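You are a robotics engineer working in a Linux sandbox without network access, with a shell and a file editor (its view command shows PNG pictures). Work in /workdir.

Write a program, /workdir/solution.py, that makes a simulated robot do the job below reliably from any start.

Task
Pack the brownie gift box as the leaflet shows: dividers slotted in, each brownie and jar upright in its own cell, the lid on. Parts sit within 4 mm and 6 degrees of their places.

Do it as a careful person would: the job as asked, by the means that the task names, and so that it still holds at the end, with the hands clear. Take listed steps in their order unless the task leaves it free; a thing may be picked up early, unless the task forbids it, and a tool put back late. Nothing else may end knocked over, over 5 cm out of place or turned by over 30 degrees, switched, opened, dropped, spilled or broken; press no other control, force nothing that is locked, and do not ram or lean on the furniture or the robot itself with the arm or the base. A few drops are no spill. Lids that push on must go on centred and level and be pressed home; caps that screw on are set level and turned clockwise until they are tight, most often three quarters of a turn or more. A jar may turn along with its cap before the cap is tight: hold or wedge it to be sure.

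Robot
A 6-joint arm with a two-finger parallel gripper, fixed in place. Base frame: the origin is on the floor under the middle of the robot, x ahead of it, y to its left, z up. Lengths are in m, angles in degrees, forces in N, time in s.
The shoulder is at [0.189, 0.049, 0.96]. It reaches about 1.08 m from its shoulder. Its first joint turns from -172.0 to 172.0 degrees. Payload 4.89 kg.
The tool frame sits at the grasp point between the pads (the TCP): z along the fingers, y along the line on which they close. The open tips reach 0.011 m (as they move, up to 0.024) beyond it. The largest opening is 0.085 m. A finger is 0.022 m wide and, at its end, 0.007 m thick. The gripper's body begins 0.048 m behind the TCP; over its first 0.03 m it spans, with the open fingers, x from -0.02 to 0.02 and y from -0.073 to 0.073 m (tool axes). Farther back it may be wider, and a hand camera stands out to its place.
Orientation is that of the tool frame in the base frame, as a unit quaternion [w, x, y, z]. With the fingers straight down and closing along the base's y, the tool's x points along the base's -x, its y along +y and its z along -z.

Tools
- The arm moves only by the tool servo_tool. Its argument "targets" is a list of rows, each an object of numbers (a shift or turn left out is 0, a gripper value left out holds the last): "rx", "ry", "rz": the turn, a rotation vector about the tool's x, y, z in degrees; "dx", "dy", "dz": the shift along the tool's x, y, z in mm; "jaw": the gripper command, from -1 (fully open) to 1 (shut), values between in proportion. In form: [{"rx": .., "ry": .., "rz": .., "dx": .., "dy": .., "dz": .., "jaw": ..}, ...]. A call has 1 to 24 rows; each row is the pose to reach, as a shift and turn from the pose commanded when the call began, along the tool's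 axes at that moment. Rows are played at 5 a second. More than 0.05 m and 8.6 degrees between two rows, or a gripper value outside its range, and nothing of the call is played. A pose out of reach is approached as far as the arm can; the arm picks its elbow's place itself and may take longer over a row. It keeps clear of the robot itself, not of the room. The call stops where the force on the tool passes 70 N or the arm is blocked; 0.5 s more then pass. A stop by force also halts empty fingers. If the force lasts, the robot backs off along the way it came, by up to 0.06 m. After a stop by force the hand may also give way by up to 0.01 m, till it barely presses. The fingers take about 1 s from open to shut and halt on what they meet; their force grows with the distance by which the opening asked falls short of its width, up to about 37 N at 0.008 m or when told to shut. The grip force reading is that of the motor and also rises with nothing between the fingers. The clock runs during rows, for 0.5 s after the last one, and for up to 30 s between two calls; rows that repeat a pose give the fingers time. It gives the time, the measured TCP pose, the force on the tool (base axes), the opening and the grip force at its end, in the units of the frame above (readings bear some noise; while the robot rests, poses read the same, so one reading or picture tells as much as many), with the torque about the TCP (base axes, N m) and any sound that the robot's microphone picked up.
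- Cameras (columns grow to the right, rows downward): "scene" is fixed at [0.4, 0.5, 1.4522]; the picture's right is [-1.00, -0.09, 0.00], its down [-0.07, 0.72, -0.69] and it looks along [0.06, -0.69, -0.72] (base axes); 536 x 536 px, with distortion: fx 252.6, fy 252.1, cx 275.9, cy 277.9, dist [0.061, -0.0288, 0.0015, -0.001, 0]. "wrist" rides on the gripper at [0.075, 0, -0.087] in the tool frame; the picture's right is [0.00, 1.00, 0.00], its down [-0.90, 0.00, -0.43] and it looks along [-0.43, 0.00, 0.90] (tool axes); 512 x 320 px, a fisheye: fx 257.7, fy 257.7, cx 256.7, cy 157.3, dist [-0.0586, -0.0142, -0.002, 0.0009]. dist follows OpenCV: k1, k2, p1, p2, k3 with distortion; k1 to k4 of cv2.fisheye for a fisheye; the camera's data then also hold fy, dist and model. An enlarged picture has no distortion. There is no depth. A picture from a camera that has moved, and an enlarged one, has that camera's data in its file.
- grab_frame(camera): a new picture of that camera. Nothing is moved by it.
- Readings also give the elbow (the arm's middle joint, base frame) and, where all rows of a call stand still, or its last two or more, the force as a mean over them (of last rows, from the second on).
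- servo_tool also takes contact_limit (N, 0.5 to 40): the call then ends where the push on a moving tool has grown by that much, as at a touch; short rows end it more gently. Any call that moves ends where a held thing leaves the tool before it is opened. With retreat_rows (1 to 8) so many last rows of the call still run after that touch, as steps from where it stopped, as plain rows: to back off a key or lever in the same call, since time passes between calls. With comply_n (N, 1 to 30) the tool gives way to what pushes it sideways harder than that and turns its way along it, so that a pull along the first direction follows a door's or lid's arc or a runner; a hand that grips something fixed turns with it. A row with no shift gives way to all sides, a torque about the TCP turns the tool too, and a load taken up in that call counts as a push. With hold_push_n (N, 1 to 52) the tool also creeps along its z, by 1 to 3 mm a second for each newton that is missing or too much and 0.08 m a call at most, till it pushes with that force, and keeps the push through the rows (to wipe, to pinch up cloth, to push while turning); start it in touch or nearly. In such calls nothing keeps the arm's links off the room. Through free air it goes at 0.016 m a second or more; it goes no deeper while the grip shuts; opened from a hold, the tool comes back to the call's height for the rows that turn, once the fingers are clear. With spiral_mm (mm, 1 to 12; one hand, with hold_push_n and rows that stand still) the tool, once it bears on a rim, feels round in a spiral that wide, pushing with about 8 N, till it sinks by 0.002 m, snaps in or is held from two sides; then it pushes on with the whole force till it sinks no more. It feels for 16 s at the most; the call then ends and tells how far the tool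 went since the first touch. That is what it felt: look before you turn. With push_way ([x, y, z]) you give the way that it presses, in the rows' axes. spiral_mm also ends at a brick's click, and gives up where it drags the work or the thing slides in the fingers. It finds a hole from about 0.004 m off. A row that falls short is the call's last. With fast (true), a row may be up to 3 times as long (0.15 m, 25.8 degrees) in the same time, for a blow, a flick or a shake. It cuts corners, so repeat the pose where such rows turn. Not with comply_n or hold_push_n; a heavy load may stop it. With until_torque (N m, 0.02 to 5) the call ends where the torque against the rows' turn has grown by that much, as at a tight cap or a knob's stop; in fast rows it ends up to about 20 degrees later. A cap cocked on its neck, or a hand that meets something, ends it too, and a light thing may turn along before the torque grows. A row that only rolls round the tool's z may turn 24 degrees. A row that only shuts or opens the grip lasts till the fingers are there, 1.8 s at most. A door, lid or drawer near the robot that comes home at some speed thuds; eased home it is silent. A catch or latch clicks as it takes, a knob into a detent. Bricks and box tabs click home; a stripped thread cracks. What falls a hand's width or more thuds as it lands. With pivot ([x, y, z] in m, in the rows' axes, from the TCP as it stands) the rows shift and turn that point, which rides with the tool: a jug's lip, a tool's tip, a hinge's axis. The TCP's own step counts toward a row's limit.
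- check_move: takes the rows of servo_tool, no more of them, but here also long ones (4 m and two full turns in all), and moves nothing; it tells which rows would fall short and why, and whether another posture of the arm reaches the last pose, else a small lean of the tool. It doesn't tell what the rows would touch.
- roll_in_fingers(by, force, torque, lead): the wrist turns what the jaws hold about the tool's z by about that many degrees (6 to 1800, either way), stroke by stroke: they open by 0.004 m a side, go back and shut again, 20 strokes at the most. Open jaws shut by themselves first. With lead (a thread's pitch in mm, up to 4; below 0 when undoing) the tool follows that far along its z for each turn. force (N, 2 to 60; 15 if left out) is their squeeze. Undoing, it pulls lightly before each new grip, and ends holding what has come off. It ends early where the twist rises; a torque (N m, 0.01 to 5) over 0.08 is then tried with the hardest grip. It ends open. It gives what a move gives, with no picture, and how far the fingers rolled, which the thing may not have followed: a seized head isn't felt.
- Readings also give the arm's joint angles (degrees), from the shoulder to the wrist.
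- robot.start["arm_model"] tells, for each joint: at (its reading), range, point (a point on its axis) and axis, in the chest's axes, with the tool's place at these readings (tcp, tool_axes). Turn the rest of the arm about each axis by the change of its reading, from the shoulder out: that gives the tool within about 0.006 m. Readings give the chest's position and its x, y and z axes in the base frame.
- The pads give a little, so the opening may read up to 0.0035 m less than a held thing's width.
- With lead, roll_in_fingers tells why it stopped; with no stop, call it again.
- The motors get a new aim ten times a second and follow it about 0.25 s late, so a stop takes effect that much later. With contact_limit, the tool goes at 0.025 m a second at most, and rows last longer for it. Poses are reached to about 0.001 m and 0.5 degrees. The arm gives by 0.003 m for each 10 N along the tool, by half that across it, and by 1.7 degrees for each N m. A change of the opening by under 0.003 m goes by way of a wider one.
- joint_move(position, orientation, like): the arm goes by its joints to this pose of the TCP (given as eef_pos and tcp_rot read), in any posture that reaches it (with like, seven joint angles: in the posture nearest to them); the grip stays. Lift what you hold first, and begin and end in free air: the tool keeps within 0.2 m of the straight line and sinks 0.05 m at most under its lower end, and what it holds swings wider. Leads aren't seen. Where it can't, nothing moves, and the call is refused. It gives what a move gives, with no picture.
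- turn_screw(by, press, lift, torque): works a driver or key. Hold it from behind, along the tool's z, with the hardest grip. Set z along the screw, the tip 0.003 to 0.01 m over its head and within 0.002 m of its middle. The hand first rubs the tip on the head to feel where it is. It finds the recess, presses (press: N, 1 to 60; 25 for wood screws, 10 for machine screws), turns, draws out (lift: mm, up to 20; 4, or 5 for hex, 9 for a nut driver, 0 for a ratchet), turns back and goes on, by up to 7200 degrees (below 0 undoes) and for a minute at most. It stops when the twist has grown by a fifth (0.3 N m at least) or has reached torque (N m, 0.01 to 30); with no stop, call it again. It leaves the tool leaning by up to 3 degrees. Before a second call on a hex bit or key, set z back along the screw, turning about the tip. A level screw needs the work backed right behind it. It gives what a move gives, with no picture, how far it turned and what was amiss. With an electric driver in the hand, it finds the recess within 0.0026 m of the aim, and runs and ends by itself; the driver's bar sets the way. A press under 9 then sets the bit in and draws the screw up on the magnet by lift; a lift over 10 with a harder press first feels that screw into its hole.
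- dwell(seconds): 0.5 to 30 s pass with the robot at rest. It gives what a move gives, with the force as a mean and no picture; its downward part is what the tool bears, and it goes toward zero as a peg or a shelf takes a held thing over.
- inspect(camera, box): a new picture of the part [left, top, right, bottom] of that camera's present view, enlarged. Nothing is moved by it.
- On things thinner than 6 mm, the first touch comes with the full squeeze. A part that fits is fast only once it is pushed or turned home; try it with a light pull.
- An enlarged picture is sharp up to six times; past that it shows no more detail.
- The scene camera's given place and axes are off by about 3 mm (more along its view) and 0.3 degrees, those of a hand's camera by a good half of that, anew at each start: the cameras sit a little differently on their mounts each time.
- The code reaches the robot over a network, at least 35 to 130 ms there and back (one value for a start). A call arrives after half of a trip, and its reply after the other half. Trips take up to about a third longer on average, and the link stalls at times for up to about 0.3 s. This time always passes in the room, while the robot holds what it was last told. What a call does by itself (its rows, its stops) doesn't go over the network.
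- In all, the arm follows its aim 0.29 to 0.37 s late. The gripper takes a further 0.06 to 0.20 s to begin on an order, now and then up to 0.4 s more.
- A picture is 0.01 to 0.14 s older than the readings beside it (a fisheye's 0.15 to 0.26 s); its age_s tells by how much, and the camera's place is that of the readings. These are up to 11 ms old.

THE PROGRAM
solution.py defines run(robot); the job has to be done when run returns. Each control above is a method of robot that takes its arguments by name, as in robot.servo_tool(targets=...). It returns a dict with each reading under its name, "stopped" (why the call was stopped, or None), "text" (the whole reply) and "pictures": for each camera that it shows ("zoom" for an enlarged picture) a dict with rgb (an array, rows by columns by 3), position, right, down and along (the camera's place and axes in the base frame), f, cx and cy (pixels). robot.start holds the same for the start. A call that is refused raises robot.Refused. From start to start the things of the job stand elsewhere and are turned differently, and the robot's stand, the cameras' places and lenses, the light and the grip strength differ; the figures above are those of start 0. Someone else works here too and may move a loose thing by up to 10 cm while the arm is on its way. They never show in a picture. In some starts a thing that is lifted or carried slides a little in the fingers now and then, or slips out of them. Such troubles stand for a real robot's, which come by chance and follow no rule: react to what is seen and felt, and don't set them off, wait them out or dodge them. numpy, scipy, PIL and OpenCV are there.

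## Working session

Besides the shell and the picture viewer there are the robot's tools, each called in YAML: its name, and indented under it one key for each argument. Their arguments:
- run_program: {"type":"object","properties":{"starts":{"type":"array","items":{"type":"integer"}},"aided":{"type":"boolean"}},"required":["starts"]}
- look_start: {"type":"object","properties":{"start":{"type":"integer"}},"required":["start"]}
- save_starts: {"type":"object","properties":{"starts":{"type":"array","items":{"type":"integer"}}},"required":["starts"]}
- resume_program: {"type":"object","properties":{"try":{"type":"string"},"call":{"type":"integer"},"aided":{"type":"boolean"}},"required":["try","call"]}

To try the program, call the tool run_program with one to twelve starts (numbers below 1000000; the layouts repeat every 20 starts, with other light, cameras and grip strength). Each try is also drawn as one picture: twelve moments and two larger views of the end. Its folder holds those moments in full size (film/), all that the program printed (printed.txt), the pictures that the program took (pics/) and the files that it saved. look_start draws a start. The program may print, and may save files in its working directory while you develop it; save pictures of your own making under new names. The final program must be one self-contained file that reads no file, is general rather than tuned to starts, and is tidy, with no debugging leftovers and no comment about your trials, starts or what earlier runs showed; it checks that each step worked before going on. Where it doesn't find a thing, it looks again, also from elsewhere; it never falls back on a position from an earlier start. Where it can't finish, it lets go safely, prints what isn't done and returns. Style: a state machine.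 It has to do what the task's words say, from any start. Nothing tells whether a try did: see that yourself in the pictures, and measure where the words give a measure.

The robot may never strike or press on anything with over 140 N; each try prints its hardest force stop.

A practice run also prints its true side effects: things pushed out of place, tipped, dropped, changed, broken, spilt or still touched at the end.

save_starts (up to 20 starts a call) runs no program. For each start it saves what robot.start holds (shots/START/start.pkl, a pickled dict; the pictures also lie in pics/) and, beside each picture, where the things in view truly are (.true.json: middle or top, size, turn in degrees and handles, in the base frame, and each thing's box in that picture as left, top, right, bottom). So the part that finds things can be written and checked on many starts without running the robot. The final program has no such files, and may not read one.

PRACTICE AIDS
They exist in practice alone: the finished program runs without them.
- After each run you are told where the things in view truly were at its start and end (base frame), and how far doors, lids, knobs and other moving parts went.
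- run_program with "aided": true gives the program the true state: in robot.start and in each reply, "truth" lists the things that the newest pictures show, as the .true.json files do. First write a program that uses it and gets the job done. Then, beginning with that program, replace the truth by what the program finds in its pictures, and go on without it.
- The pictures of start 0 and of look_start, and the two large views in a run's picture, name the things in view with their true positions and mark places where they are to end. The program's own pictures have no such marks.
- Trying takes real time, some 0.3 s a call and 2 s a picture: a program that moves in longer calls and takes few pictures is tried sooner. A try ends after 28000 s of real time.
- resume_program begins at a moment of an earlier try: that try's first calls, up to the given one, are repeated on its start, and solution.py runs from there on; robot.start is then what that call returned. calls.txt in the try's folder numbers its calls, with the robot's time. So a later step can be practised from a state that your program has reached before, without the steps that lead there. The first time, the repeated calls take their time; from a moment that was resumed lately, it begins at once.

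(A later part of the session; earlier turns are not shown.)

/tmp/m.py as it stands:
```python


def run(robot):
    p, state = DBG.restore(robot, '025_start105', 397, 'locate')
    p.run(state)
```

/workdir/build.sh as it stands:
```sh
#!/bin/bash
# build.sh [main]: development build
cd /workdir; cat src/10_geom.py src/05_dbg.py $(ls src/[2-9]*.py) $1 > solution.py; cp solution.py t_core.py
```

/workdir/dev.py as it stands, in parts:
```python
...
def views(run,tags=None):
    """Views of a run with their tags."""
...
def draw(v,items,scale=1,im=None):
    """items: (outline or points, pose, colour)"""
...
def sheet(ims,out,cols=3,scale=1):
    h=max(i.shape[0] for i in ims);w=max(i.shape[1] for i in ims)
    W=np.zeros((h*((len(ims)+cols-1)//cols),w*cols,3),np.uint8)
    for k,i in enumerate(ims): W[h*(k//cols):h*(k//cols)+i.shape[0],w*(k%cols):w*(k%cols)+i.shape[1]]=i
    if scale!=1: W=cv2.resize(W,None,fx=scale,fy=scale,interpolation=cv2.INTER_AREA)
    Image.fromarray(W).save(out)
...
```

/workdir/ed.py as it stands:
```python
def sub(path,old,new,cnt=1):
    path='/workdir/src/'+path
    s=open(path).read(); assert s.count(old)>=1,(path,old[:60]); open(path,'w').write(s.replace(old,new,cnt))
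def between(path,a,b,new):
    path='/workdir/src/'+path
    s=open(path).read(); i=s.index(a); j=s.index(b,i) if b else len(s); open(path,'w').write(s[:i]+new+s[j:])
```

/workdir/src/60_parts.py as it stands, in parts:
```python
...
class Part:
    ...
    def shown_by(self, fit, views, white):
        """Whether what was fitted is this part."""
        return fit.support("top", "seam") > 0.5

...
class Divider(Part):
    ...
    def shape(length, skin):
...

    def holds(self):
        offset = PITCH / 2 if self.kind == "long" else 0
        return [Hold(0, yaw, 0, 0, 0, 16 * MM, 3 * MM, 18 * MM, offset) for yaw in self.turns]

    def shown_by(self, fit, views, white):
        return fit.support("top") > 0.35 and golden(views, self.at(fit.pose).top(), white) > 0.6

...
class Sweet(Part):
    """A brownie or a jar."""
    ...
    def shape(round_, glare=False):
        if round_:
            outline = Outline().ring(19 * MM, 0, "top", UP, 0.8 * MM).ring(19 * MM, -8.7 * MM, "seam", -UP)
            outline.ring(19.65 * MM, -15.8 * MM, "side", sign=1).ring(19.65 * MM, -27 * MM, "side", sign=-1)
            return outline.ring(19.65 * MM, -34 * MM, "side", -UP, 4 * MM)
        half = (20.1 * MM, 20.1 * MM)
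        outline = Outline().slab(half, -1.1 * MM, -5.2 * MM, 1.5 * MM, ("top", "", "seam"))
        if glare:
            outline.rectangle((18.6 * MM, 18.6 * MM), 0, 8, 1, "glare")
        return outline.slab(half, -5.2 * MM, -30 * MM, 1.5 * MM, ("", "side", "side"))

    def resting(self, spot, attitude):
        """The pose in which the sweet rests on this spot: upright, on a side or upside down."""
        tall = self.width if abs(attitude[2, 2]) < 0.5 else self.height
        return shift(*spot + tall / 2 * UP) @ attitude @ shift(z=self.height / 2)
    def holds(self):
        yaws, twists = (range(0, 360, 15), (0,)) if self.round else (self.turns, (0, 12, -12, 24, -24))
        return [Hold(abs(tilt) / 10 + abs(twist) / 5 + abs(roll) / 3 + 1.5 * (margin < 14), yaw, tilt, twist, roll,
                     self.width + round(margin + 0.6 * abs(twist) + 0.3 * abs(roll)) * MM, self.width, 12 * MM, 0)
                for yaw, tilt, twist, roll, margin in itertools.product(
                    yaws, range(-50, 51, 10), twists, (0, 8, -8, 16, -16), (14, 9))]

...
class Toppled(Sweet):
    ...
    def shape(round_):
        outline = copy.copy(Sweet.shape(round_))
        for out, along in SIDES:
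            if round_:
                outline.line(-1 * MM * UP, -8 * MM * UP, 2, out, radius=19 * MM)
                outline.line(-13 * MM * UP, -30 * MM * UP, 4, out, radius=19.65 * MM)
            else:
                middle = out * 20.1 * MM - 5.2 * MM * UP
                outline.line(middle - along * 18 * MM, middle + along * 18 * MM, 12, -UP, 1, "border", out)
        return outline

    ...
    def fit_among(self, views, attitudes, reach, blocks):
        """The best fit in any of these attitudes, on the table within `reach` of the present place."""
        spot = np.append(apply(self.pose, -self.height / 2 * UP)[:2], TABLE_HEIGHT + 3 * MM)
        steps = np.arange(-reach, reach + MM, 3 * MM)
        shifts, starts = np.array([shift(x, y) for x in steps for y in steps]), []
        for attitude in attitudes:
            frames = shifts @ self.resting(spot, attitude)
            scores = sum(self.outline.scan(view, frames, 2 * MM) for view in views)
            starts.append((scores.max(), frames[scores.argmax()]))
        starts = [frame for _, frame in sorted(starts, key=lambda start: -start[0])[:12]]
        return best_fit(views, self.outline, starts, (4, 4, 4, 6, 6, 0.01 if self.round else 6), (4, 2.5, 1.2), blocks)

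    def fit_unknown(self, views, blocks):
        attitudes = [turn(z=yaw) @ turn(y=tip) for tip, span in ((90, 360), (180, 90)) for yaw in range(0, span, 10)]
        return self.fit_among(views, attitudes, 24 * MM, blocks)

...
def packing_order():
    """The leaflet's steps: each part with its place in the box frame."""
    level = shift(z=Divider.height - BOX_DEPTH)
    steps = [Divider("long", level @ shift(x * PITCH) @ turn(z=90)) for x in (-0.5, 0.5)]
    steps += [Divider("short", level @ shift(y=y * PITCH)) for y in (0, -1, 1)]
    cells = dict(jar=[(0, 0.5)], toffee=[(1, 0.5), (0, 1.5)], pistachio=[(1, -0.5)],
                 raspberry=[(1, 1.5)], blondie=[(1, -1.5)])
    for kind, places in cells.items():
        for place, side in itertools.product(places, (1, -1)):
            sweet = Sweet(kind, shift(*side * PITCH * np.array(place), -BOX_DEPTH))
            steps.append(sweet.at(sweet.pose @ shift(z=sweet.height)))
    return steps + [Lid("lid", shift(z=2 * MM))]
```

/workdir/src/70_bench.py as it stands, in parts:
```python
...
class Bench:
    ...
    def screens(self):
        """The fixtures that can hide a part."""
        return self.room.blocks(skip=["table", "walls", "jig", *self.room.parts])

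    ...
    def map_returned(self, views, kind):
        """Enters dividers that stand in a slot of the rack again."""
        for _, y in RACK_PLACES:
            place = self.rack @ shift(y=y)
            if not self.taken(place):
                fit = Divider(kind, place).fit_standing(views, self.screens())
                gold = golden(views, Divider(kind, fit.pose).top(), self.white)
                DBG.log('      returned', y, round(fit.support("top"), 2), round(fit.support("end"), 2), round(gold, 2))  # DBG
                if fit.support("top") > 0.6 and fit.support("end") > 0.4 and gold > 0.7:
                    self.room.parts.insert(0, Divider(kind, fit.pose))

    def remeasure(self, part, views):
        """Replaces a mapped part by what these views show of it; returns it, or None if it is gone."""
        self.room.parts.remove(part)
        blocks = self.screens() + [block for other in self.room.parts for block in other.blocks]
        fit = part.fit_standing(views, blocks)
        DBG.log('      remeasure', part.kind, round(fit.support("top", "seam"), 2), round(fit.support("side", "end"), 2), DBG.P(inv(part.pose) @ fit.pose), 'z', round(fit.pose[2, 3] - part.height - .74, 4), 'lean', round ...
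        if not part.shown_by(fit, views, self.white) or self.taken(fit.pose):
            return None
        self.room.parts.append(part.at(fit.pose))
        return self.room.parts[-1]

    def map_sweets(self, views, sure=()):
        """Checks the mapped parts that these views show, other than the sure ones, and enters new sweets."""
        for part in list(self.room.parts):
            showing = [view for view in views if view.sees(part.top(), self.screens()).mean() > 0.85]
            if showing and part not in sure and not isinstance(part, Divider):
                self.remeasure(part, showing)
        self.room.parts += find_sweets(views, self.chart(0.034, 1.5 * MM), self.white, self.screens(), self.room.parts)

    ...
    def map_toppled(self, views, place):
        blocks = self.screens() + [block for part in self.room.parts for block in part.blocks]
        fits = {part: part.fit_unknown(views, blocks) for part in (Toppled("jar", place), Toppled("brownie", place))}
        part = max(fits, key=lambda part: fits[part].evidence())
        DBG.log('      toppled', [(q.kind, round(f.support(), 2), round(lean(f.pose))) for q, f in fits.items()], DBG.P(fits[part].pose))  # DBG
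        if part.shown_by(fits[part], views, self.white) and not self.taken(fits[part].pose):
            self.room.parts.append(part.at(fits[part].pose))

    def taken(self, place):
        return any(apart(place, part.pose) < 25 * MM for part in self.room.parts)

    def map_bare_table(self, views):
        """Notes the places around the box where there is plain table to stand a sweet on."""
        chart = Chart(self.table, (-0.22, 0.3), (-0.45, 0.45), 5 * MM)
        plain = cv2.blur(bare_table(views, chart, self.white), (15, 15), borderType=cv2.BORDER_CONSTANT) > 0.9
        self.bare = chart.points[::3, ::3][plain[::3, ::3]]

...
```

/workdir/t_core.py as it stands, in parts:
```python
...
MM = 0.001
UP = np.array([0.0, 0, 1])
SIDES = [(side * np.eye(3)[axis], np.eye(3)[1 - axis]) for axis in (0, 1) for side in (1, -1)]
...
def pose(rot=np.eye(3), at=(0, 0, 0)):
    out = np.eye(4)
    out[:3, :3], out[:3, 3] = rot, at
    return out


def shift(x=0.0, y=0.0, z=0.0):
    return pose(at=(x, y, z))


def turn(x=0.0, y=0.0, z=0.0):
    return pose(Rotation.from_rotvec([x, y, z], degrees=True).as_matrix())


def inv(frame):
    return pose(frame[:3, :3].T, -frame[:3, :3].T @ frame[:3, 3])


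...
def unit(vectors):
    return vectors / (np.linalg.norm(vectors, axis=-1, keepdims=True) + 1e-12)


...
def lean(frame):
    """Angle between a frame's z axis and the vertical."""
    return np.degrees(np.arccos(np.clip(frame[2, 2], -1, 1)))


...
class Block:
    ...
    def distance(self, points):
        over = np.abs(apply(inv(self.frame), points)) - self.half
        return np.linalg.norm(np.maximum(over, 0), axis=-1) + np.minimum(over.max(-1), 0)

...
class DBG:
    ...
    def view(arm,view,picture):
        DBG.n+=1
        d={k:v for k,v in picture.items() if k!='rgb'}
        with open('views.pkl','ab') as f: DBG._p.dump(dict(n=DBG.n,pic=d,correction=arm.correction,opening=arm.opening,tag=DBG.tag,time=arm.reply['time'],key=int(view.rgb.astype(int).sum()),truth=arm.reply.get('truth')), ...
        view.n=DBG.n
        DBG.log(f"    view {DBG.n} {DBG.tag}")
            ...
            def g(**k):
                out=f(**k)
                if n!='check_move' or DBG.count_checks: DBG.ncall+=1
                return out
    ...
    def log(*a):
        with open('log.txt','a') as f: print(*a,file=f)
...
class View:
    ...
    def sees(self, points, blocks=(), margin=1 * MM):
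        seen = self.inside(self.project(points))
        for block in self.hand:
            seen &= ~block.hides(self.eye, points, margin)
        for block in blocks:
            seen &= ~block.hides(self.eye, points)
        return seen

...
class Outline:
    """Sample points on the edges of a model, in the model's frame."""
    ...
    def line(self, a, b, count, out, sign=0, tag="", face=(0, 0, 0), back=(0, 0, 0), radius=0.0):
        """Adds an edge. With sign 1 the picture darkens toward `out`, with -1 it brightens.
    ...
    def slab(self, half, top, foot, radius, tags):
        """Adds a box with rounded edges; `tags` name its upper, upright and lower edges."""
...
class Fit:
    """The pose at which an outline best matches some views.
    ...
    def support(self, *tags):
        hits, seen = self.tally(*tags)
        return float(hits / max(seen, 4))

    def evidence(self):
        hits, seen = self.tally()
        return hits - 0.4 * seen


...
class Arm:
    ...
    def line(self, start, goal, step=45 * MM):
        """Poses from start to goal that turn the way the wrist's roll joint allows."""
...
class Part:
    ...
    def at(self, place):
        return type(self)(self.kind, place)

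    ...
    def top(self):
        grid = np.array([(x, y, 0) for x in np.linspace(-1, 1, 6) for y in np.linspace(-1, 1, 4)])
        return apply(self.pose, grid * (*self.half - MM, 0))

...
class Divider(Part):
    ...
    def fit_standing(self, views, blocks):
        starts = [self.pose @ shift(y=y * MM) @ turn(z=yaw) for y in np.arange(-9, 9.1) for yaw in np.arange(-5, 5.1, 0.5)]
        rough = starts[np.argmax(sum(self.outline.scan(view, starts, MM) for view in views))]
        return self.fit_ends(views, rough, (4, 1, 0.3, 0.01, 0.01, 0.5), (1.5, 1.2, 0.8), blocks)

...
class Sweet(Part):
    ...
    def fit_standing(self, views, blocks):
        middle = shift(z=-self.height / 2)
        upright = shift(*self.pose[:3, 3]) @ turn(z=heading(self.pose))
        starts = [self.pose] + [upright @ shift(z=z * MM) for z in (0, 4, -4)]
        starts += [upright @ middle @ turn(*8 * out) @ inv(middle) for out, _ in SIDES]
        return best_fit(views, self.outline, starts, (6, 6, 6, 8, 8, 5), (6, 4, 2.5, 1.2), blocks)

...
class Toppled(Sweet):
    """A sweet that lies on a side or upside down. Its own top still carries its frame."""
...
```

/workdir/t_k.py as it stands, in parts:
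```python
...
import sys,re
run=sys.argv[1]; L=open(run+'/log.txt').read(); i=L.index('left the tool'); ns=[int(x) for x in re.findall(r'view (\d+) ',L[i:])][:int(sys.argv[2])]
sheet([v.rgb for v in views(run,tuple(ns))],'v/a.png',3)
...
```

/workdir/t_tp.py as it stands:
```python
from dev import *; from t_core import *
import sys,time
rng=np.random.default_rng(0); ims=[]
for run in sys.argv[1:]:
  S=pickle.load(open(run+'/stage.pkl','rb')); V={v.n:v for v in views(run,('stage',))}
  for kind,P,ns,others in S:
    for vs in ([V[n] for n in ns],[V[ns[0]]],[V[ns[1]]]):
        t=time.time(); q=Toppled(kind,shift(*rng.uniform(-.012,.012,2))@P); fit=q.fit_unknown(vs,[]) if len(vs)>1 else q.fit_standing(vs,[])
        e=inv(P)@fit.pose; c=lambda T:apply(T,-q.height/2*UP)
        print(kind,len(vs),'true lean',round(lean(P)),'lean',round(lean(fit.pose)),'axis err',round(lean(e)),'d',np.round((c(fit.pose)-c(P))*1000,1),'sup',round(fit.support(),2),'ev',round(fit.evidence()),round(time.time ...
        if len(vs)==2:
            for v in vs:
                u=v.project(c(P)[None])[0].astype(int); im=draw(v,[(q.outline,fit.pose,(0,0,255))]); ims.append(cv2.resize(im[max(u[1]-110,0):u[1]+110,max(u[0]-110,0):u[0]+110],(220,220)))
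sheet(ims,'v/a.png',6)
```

```bash
cd /workdir && cat > t_k2.py <<'E'
from dev import *; from t_core import *
ims=[]
for n,P in ((79,shift(.731,-.1687,.74)@turn(-102.9,147.4,0)),(52,shift(.3856,-.0952,.7397)@turn(-103.7,146.8,1)),(81,None)):
    v,=views('runs/026_start105',(n,))
    if P is None: ims.append(v.rgb); continue
    q=Toppled('brownie',P); f=q.fit_standing([v],[]); g=Fit([v],q.outline,P,(2,2,2,2,2,2),(2,1.2))
    print(f.support(),f.evidence(),g.support(),g.evidence(),DBG.P(inv(P)@f.pose))
    ims.append(draw(v,[(q.outline,P,(0,255,0)),(q.outline,f.pose,(255,0,0))]))
sheet(ims,'v/a.png',3)
E
python3 t_k2.py
```

```text
0.352473961679559 -3.6119789123535178 0.6210145448383532 16.79710540771484 [ 5.4 -0.5 -0.3] [ 0.6 -3.3 -0. ]
0.4654776422600997 4.976300811767576 0.6498408568532843 18.987905120849607 [ 7.9 -0.2 -0.2] [0.3 3.2 0.5]
```

View /workdir/v/a.png

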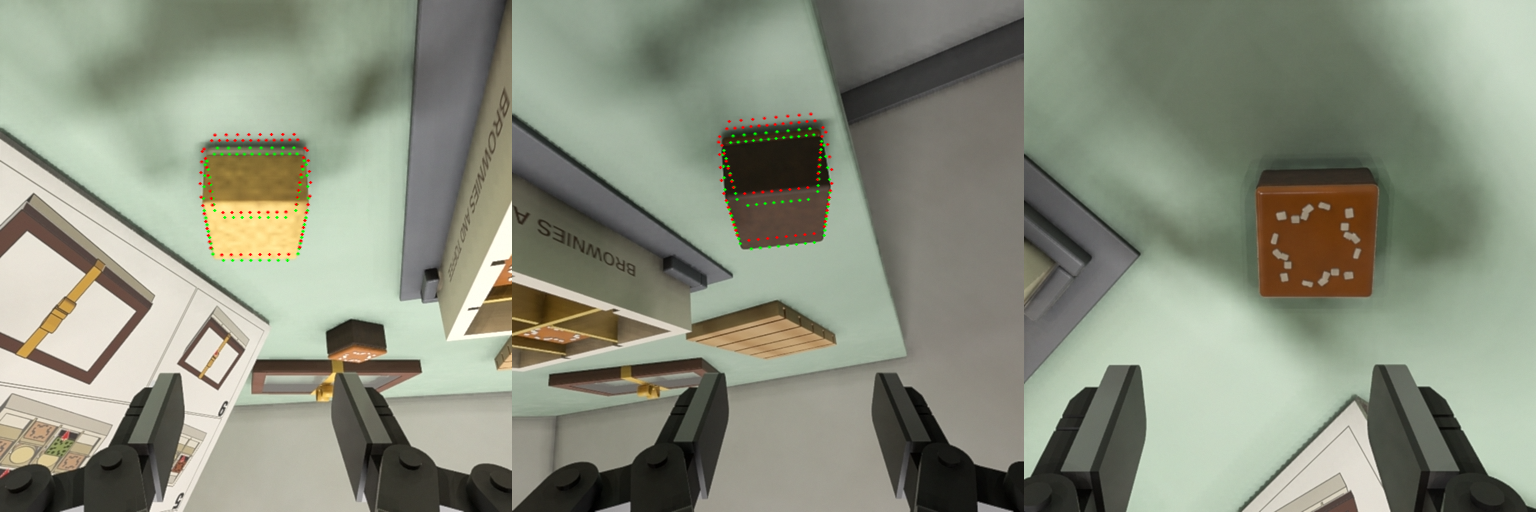

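```bash
cd /workdir && python3 - <<'E'
from ed import *
between('60_parts.py','''        outline = copy.copy(Sweet.shape(round_))''','''    def holds(self):
        """Holds that lean''','''        if round_:
            outline = copy.copy(Sweet.shape(round_))
            for out, _ in SIDES:
                outline.line(-1 * MM * UP, -8 * MM * UP, 2, out, radius=19 * MM)
                outline.line(-13 * MM * UP, -30 * MM * UP, 4, out, radius=19.65 * MM)
            return outline
        outline = Outline().slab((20.1 * MM, 20.1 * MM), -1.1 * MM, -30 * MM, 1.5 * MM, ("top", "side", "side"))
        for out, along in SIDES:
            middle = out * 20.1 * MM - 5.2 * MM * UP
            outline.line(middle - along * 18 * MM, middle + along * 18 * MM, 12, -UP, 1, "seam", out)
        return outline

''')
sub('60_parts.py','''        starts = [frame for _, frame in sorted(starts, key=lambda start: -start[0])[:12]]
''','''        starts = [frame for _, frame in sorted(starts, key=lambda start: -start[0])[:12]]
        starts += [self.pose] * int(lean(self.pose) > 45)
''')
sub('70_bench.py','''        if part.shown_by(fits[part], views, self.white) and not''','''        if fits[part].evidence() > 15 and not''')
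sub('70_bench.py','round(f.support(), 2), round(lean','round(f.support(), 2), round(f.evidence()), round(lean')
E
./build.sh; python3 t_k2.py; python3 t_tp.py runs/025_start105 runs/024_start105| cut -c1-100 | grep -E "[a-z] 2 true|err [0-9][0-9]"; cat > t_k3.py <<'E'
from dev import *; from t_core import *
import os,re
L=open('runs/026_start105/log.txt').read(); i=L.index("('jar', 0.64, 178)"); ns=[int(x) for x in re.findall(r'view (\d+) ',L[:i])][-2:]
V=views('runs/026_start105',tuple(ns)); sheet([v.rgb for v in V],'v/a.png',2,.6)
rb=Sweet('raspberry',shift(.638,-.479,.776)@turn(z=76))
for k in ('jar','brownie'):
    for blocks in ([],rb.blocks):
        f=Toppled(k,shift(.666,-.499,.74)).fit_unknown(V,blocks); print(k,round(f.support(),2),round(f.evidence()),round(lean(f.pose)),DBG.P(f.pose))
E
python3 t_k3.py
```

```text
0.8971071243286133 25.84957046508789 0.8966522950392503 25.825919342041015 [ 1.5 -0.2 -0.5] [-0.1  2.4  0.2]
0.9533130939190204 28.772280883789062 0.9499593147864709 28.597884368896484 [ 0.5 -0.4 -0.3] [0.5 1.6 0.3]
jar 2 true lean 90 lean 91 axis err 2 d [-0.4  0.1 -0.1] sup 0.71 ev 50 3.8
jar 2 true lean 90 lean 91 axis err 3 d [-0.8 -0.2  0.4] sup 0.69 ev 47 2.9
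jar 2 true lean 180 lean 179 axis err 1 d [ 0.9 -0.3 -1.6] sup 0.57 ev 27 4.2
toffee 2 true lean 90 lean 91 axis err 1 d [1.  1.1 0.1] sup 0.83 ev 50 3.7
toffee 2 true lean 180 lean 180 axis err 0 d [ 0.1 -0.  -0.4] sup 0.77 ev 39 3.8
blondie 2 true lean 90 lean 91 axis err 1 d [ 0.2 -0.3  0.2] sup 0.88 ev 60 3.2
blondie 2 true lean 180 lean 179 axis err 1 d [-0.3  0.8  1.1] sup 0.73 ev 35 3.6
pistachio 2 true lean 90 lean 91 axis err 1 d [-2.  -3.5 -0.1] sup 0.84 ev 51 2.7
jar 2 true lean 90 lean 92 axis err 2 d [-0.2  0.1 -0.4] sup 0.73 ev 53 3.7
jar 2 true lean 90 lean 91 axis err 3 d [-0.4  0.7  0.3] sup 0.75 ev 58 3.3
jar 2 true lean 180 lean 180 axis err 0 d [ 1.7  0.7 -2.3] sup 0.57 ev 27 3.6
toffee 2 true lean 90 lean 90 axis err 0 d [-0.6  0.5  0.7] sup 0.85 ev 57 3.5
blondie 2 true lean 90 lean 91 axis err 1 d [ 1.3  2.4 -0. ] sup 0.75 ev 45 2.7
raspberry 2 true lean 90 lean 90 axis err 0 d [ 0.6 -0.6  0.7] sup 0.78 ev 49 3.7
jar 0.29 -18 88 [ 659.1 -481.8  760.1] [ 9.2 87.2 -9.5]
jar 0.59 3 178 [ 641.  -477.4  743.1] [  89.3 -154.7   -3.1]
brownie 0.84 28 177 [ 638.8 -479.5  746.1] [ 109.1 -141.3    3.8]
brownie 0.59 14 92 [ 661.6 -483.7  757.8] [ 11.   91.4 -10.6]
```

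```bash
cd /workdir && python3 - <<'E'
from ed import *
between('70_bench.py','''    def taken(self, place):''','''    def map_bare_table''','''    def taken(self, part):
        """Whether a mapped part already fills the place of this one."""
        return any(other.blocks[0].distance(part.blocks[0].frame[:3, 3]) < 12 * MM for other in self.room.parts)

''')
sub('70_bench.py','''and not self.taken(fits[part].pose):''','''and not self.taken(part.at(fits[part].pose)):''')
sub('70_bench.py',''' or self.taken(fit.pose):''',''' or self.taken(part.at(fit.pose)):''')
sub('70_bench.py','''if not self.taken(place):''','''if not self.taken(Divider(kind, place)):''')
sub('70_bench.py','''            showing = [view for view in views if view.sees(part.top(), self.screens()).mean() > 0.85]
''','''            showing = [view for view in views if view.sees(part.top(), self.screens()).mean() > 0.85
                       and unit(view.eye - part.pose[:3, 3])[2] > 0.5]
''')
E
./build.sh; for r in 022_start123 022_start80; do grep -B7 -A12 "SETBACK" runs/$r/log.txt | grep -v "shape" | cut -c1-200; done
```

```text
      NOREACH [ -95.2 -571.   781.7] [ 108.3 -121.8   20.3] would fall short: row 17, 18, 19, 20, 21, 22, 23, 24 (row 17: the arm would meet the robot's body; short by 0.024 m and 
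      NOREACH [ -95.5 -573.5  779.3] [ -10.5 -178.7   14.3] would fall short: row 11, 12, 13, 14 (row 11: the arm would meet the robot's body; short by 0.061 m and 1.0 degrees; no 
      NOREACH [ -91.8 -575.3  781.8] [-176.9   10.7   31.2] would fall short: row 20 (row 20: the arm would meet the robot's body; short by 0.023 m and 1.0 degrees; another posture
      plan toffee 10.2 (3.0, 0.0, -30.0, 0.0, 0.0, 0.055, 0.041, 0.012, 0.0)
      route 20 1
    t349.8 n6 [ -89.7 -575.3  806.6] err[ 0.3  0.2 -0.3] F[0.08, 0.19, 0.08] T[-0.01, -0.01, 0.01] w55.4 g0.2    
    t351.5 n3 [ -89.8 -575.5  791.8] err[0.2 0.  9.9] F[1.2, 0.5, -0.1] T[0.0, 0.03, -0.01] w55.4 g0.0 {'contact_limit': 6}  stopped in row 2: the force on the tool changed by as much as was asked; th
SETBACK 351.5 grasp toffee a move was cut short stopped in row 2: the force on [-165. -382.   52.]
recover toffee #300
    t352.8 n3 [ -89.9 -575.6  791.9] err[-0.1 -0.1  0.1] F[0.29, -0.35, -0.02] T[-0.03, -0.01, 0.01] w55.4 g0.1    
    t355.2 n8 [ -90.1 -575.8  854.9] err[-0.3 -0.3 -0.4] F[0.3, -0.11, 0.17] T[-0.01, -0.02, 0.02] w55.4 g0.1    
search toffee #302
      NOREACH [ -90.  -555.   942.5] [139.9 107.1  -7.3] would fall short: row 13, 14 (row 13: the arm would meet the robot's body; short by 0.023 m and 0.0 degrees; no clear po
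      NOREACH [ -99.8 -555.   942.5] [106.8 138.8  -5.6] would fall short: row 11, 12 (row 11: the arm would meet the robot's body; short by 0.052 m and 1.0 degrees; no clear po
      NOREACH [ -81.6 -559.9  942.5] [164.1  67.8  -8.6] would fall short: row 16 (row 16: the arm would meet the robot's body; short by 0.036 m and 1.0 degrees; no clear postur
      NOREACH [-132.8 -534.9  936.2] [ 63.7 152.2  -9. ] would fall short: row 19, 20, 21, 22, 23 (row 19: the arm would meet the robot's body; short by 0.042 m and 2.0 degrees;
      NOREACH [ -80.9 -521.2  936.2] [134.4 102.9 -18.9] would fall short: row 13, 14 (row 13: the arm would meet the robot's body; short by 0.05 m and 2.0 degrees; no clear pos
      NOREACH [-108.8 -521.2  936.2] [101.6 132.2 -14.3] would fall short: row 19, 20, 21, 22, 23 (row 19: the arm would meet the robot's body; short by 0.037 m and 2.0 degrees;
      NOREACH [ -56.7 -535.2  936.2] [159.4  65.8 -22.4] would fall short: row 6, 7, 8, 9, 10, 11, 12, 13, 14, 15, 16, 17, 18, 19, 20, 21 (row 6: the arm would meet the robot's 
      NOREACH [ -56.7 -535.2  936.2] [159.4  65.8 -22.4] would fall short: row 6, 7, 8, 9, 10, 11, 12, 13, 14, 15, 16, 17, 18, 19, 20, 21, 22 (row 6: the arm would meet the robo
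    view 70 locate
      remeasure raspberry 0.87 0.98 [ 0.2 -0.4 -0.2] [ 0.5 -0.6 -0.2] z 0.0005 lean 0.5
grasp raspberry #394
      plan raspberry 21.2 (0.0, 270.0, 0.0, 0.0, 0.0, 0.055, 0.041, 0.012, 0.0)
      route 20 1
    t478.2 n6 [706.9  93.7 806.5] err[0.3 0.6 0.4] F[0.18, -0.01, -0.01] T[0.02, -0.02, -0.03] w55.3 g0.1    
    t479.9 n3 [707.2  93.7 790.2] err[0.6 0.6 9.1] F[-0.4, -0.3, 0.7] T[0.01, 0.01, 0.02] w55.3 g0.2 {'contact_limit': 6}  stopped in row 1: the force on the tool changed by as much as was asked; the 
SETBACK 479.9 grasp raspberry a move was cut short stopped in row 1: the force on [149. 132.  50.]
recover raspberry #398
    t481.2 n3 [707.2  93.8 790.3] err[0.  0.1 0.1] F[0.1, -0.48, 0.76] T[-0.05, 0.02, 0.0] w55.3 g0.1    
    t483.5 n8 [707.3  93.4 856.4] err[ 0.1 -0.3  0.6] F[-0.31, -0.21, -0.17] T[0.03, 0.0, 0.01] w55.3 g0.1    
search raspberry #400
      route 20 1
    t485.6 n6 [686.6  93.  943.5] err[-0.8  0.2  0.5] F[0.02, -0.03, 0.14] T[0.03, -0.02, -0.02] w85.3 g0.0    
    view 71 search
      remeasure raspberry 0.0 0.0 [0. 0. 0.] [0. 0. 0.] z 0.0005 lean 0.5
locate raspberry #404
      plan raspberry 26.5 (0.0, 270.0, 0.0, 0.0, 0.0, 0.055, 0.041, 0.012, 0.0)
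      plan raspberry 20.9 (0.0, 270.0, 0.0, 0.0, 0.0, 0.055, 0.041, 0.012, 0.0)
```

```bash
cd /workdir && grep -n "^locate blondie" runs/026_start105/log.txt | head -3; C=$(grep "^locate blondie" runs/026_start105/log.txt | sed -n 2p | sed 's/.*#//'); echo $C; printf "\n\ndef run(robot):\n    p, state = DBG.restore(robot, '026_start105', $C, 'locate')\n    p.run(state)\n" > /tmp/m.py; ./build.sh /tmp/m.py
```

```text
860:locate blondie #1004
898:locate blondie #1029
932:locate blondie #1061
1029
```

resume_program:
  try: "026_start105"
  call: 1029

```text
start 105: the program ran to its end; ended at 1485 s after 124 calls; force stops 0; side effects: none; picture: runs/027_start105/film.png
truly, at the start (base frame, m): long gold divider middle [0.491, 0.219, 0.762], turned 4.0 degrees; long gold divider middle [0.493, 0.183, 0.762], turned 4.0 degrees; short gold divider middle [0.496, 0.147, 0.762], turned 4.0 degrees; short gold divider middle [0.499, 0.111, 0.762], turned 4.0 degrees; short gold divider middle [0.502, 0.076, 0.762], turned 4.0 degrees; toffee sauce jar middle [0.534, -0.497, 0.763], turned -89.0 degrees; toffee sauce jar middle [0.517, -0.378, 0.763], turned 58.0 degrees; toffee brownie middle [0.398, -0.382, 0.755], turned -39.0 degrees; toffee brownie middle [0.401, -0.276, 0.755], turned -98.0 degrees; toffee brownie middle [0.395, -0.205, 0.755], turned -66.0 degrees; toffee brownie middle [0.592, -0.576, 0.755], turned 97.0 degrees; pistachio brownie middle [0.509, -0.569, 0.755], turned 18.0 degrees; pistachio brownie middle [0.383, -0.472, 0.755], turned -24.0 degrees; raspberry brownie middle [0.703, -0.567, 0.755], turned -156.0 degrees; raspberry brownie middle [0.638, -0.479, 0.761], turned 76.0 degrees; blondie middle [0.84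, -0.483, 0.755], turned 25.0 degrees
truly, at the end (base frame, m): long gold divider middle [0.535, -0.14, 0.765], turned 90.0 degrees; long gold divider middle [0.585, -0.139, 0.765], turned 90.0 degrees; short gold divider middle [0.56, -0.139, 0.765], turned 0.0 degrees; short gold divider middle [0.561, -0.19, 0.765], turned 0.0 degrees; short gold divider middle [0.56, -0.09, 0.765], turned 1.0 degrees; toffee sauce jar middle [0.561, -0.164, 0.765], turned -146.0 degrees; toffee sauce jar middle [0.561, -0.115, 0.765], turned -33.0 degrees; toffee brownie middle [0.511, -0.166, 0.763], turned 1.0 degrees; toffee brownie middle [0.561, -0.214, 0.763], turned -88.0 degrees; toffee brownie middle [0.61, -0.114, 0.763], turned 0.0 degrees; toffee brownie middle [0.56, -0.065, 0.763], turned 90.0 degrees; pistachio brownie middle [0.509, -0.116, 0.763], turned 92.0 degrees; pistachio brownie middle [0.611, -0.165, 0.763], turned -90.0 degrees; raspberry brownie middle [0.511, -0.214, 0.763], turned 180.0 degrees; raspberry brownie middle [0.61, -0.064, 0.763], turned 90.0 degrees; blondie middle [0.611, -0.215, 0.763], turned 0.0 degrees
The box is packed and its lid is on.
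```

```bash
cd /workdir && grep -c SETBACK runs/027_start105/log.txt; ./build.sh && tail -5 solution.py && rm -rf src_027 && cp -r src src_027
```

```text
0

def run(robot):
    DBG.save('start', robot.start); robot = DBG.Count(robot)  # DBG
    packer = Packer(robot)
    packer.run(packer.find_box)
```

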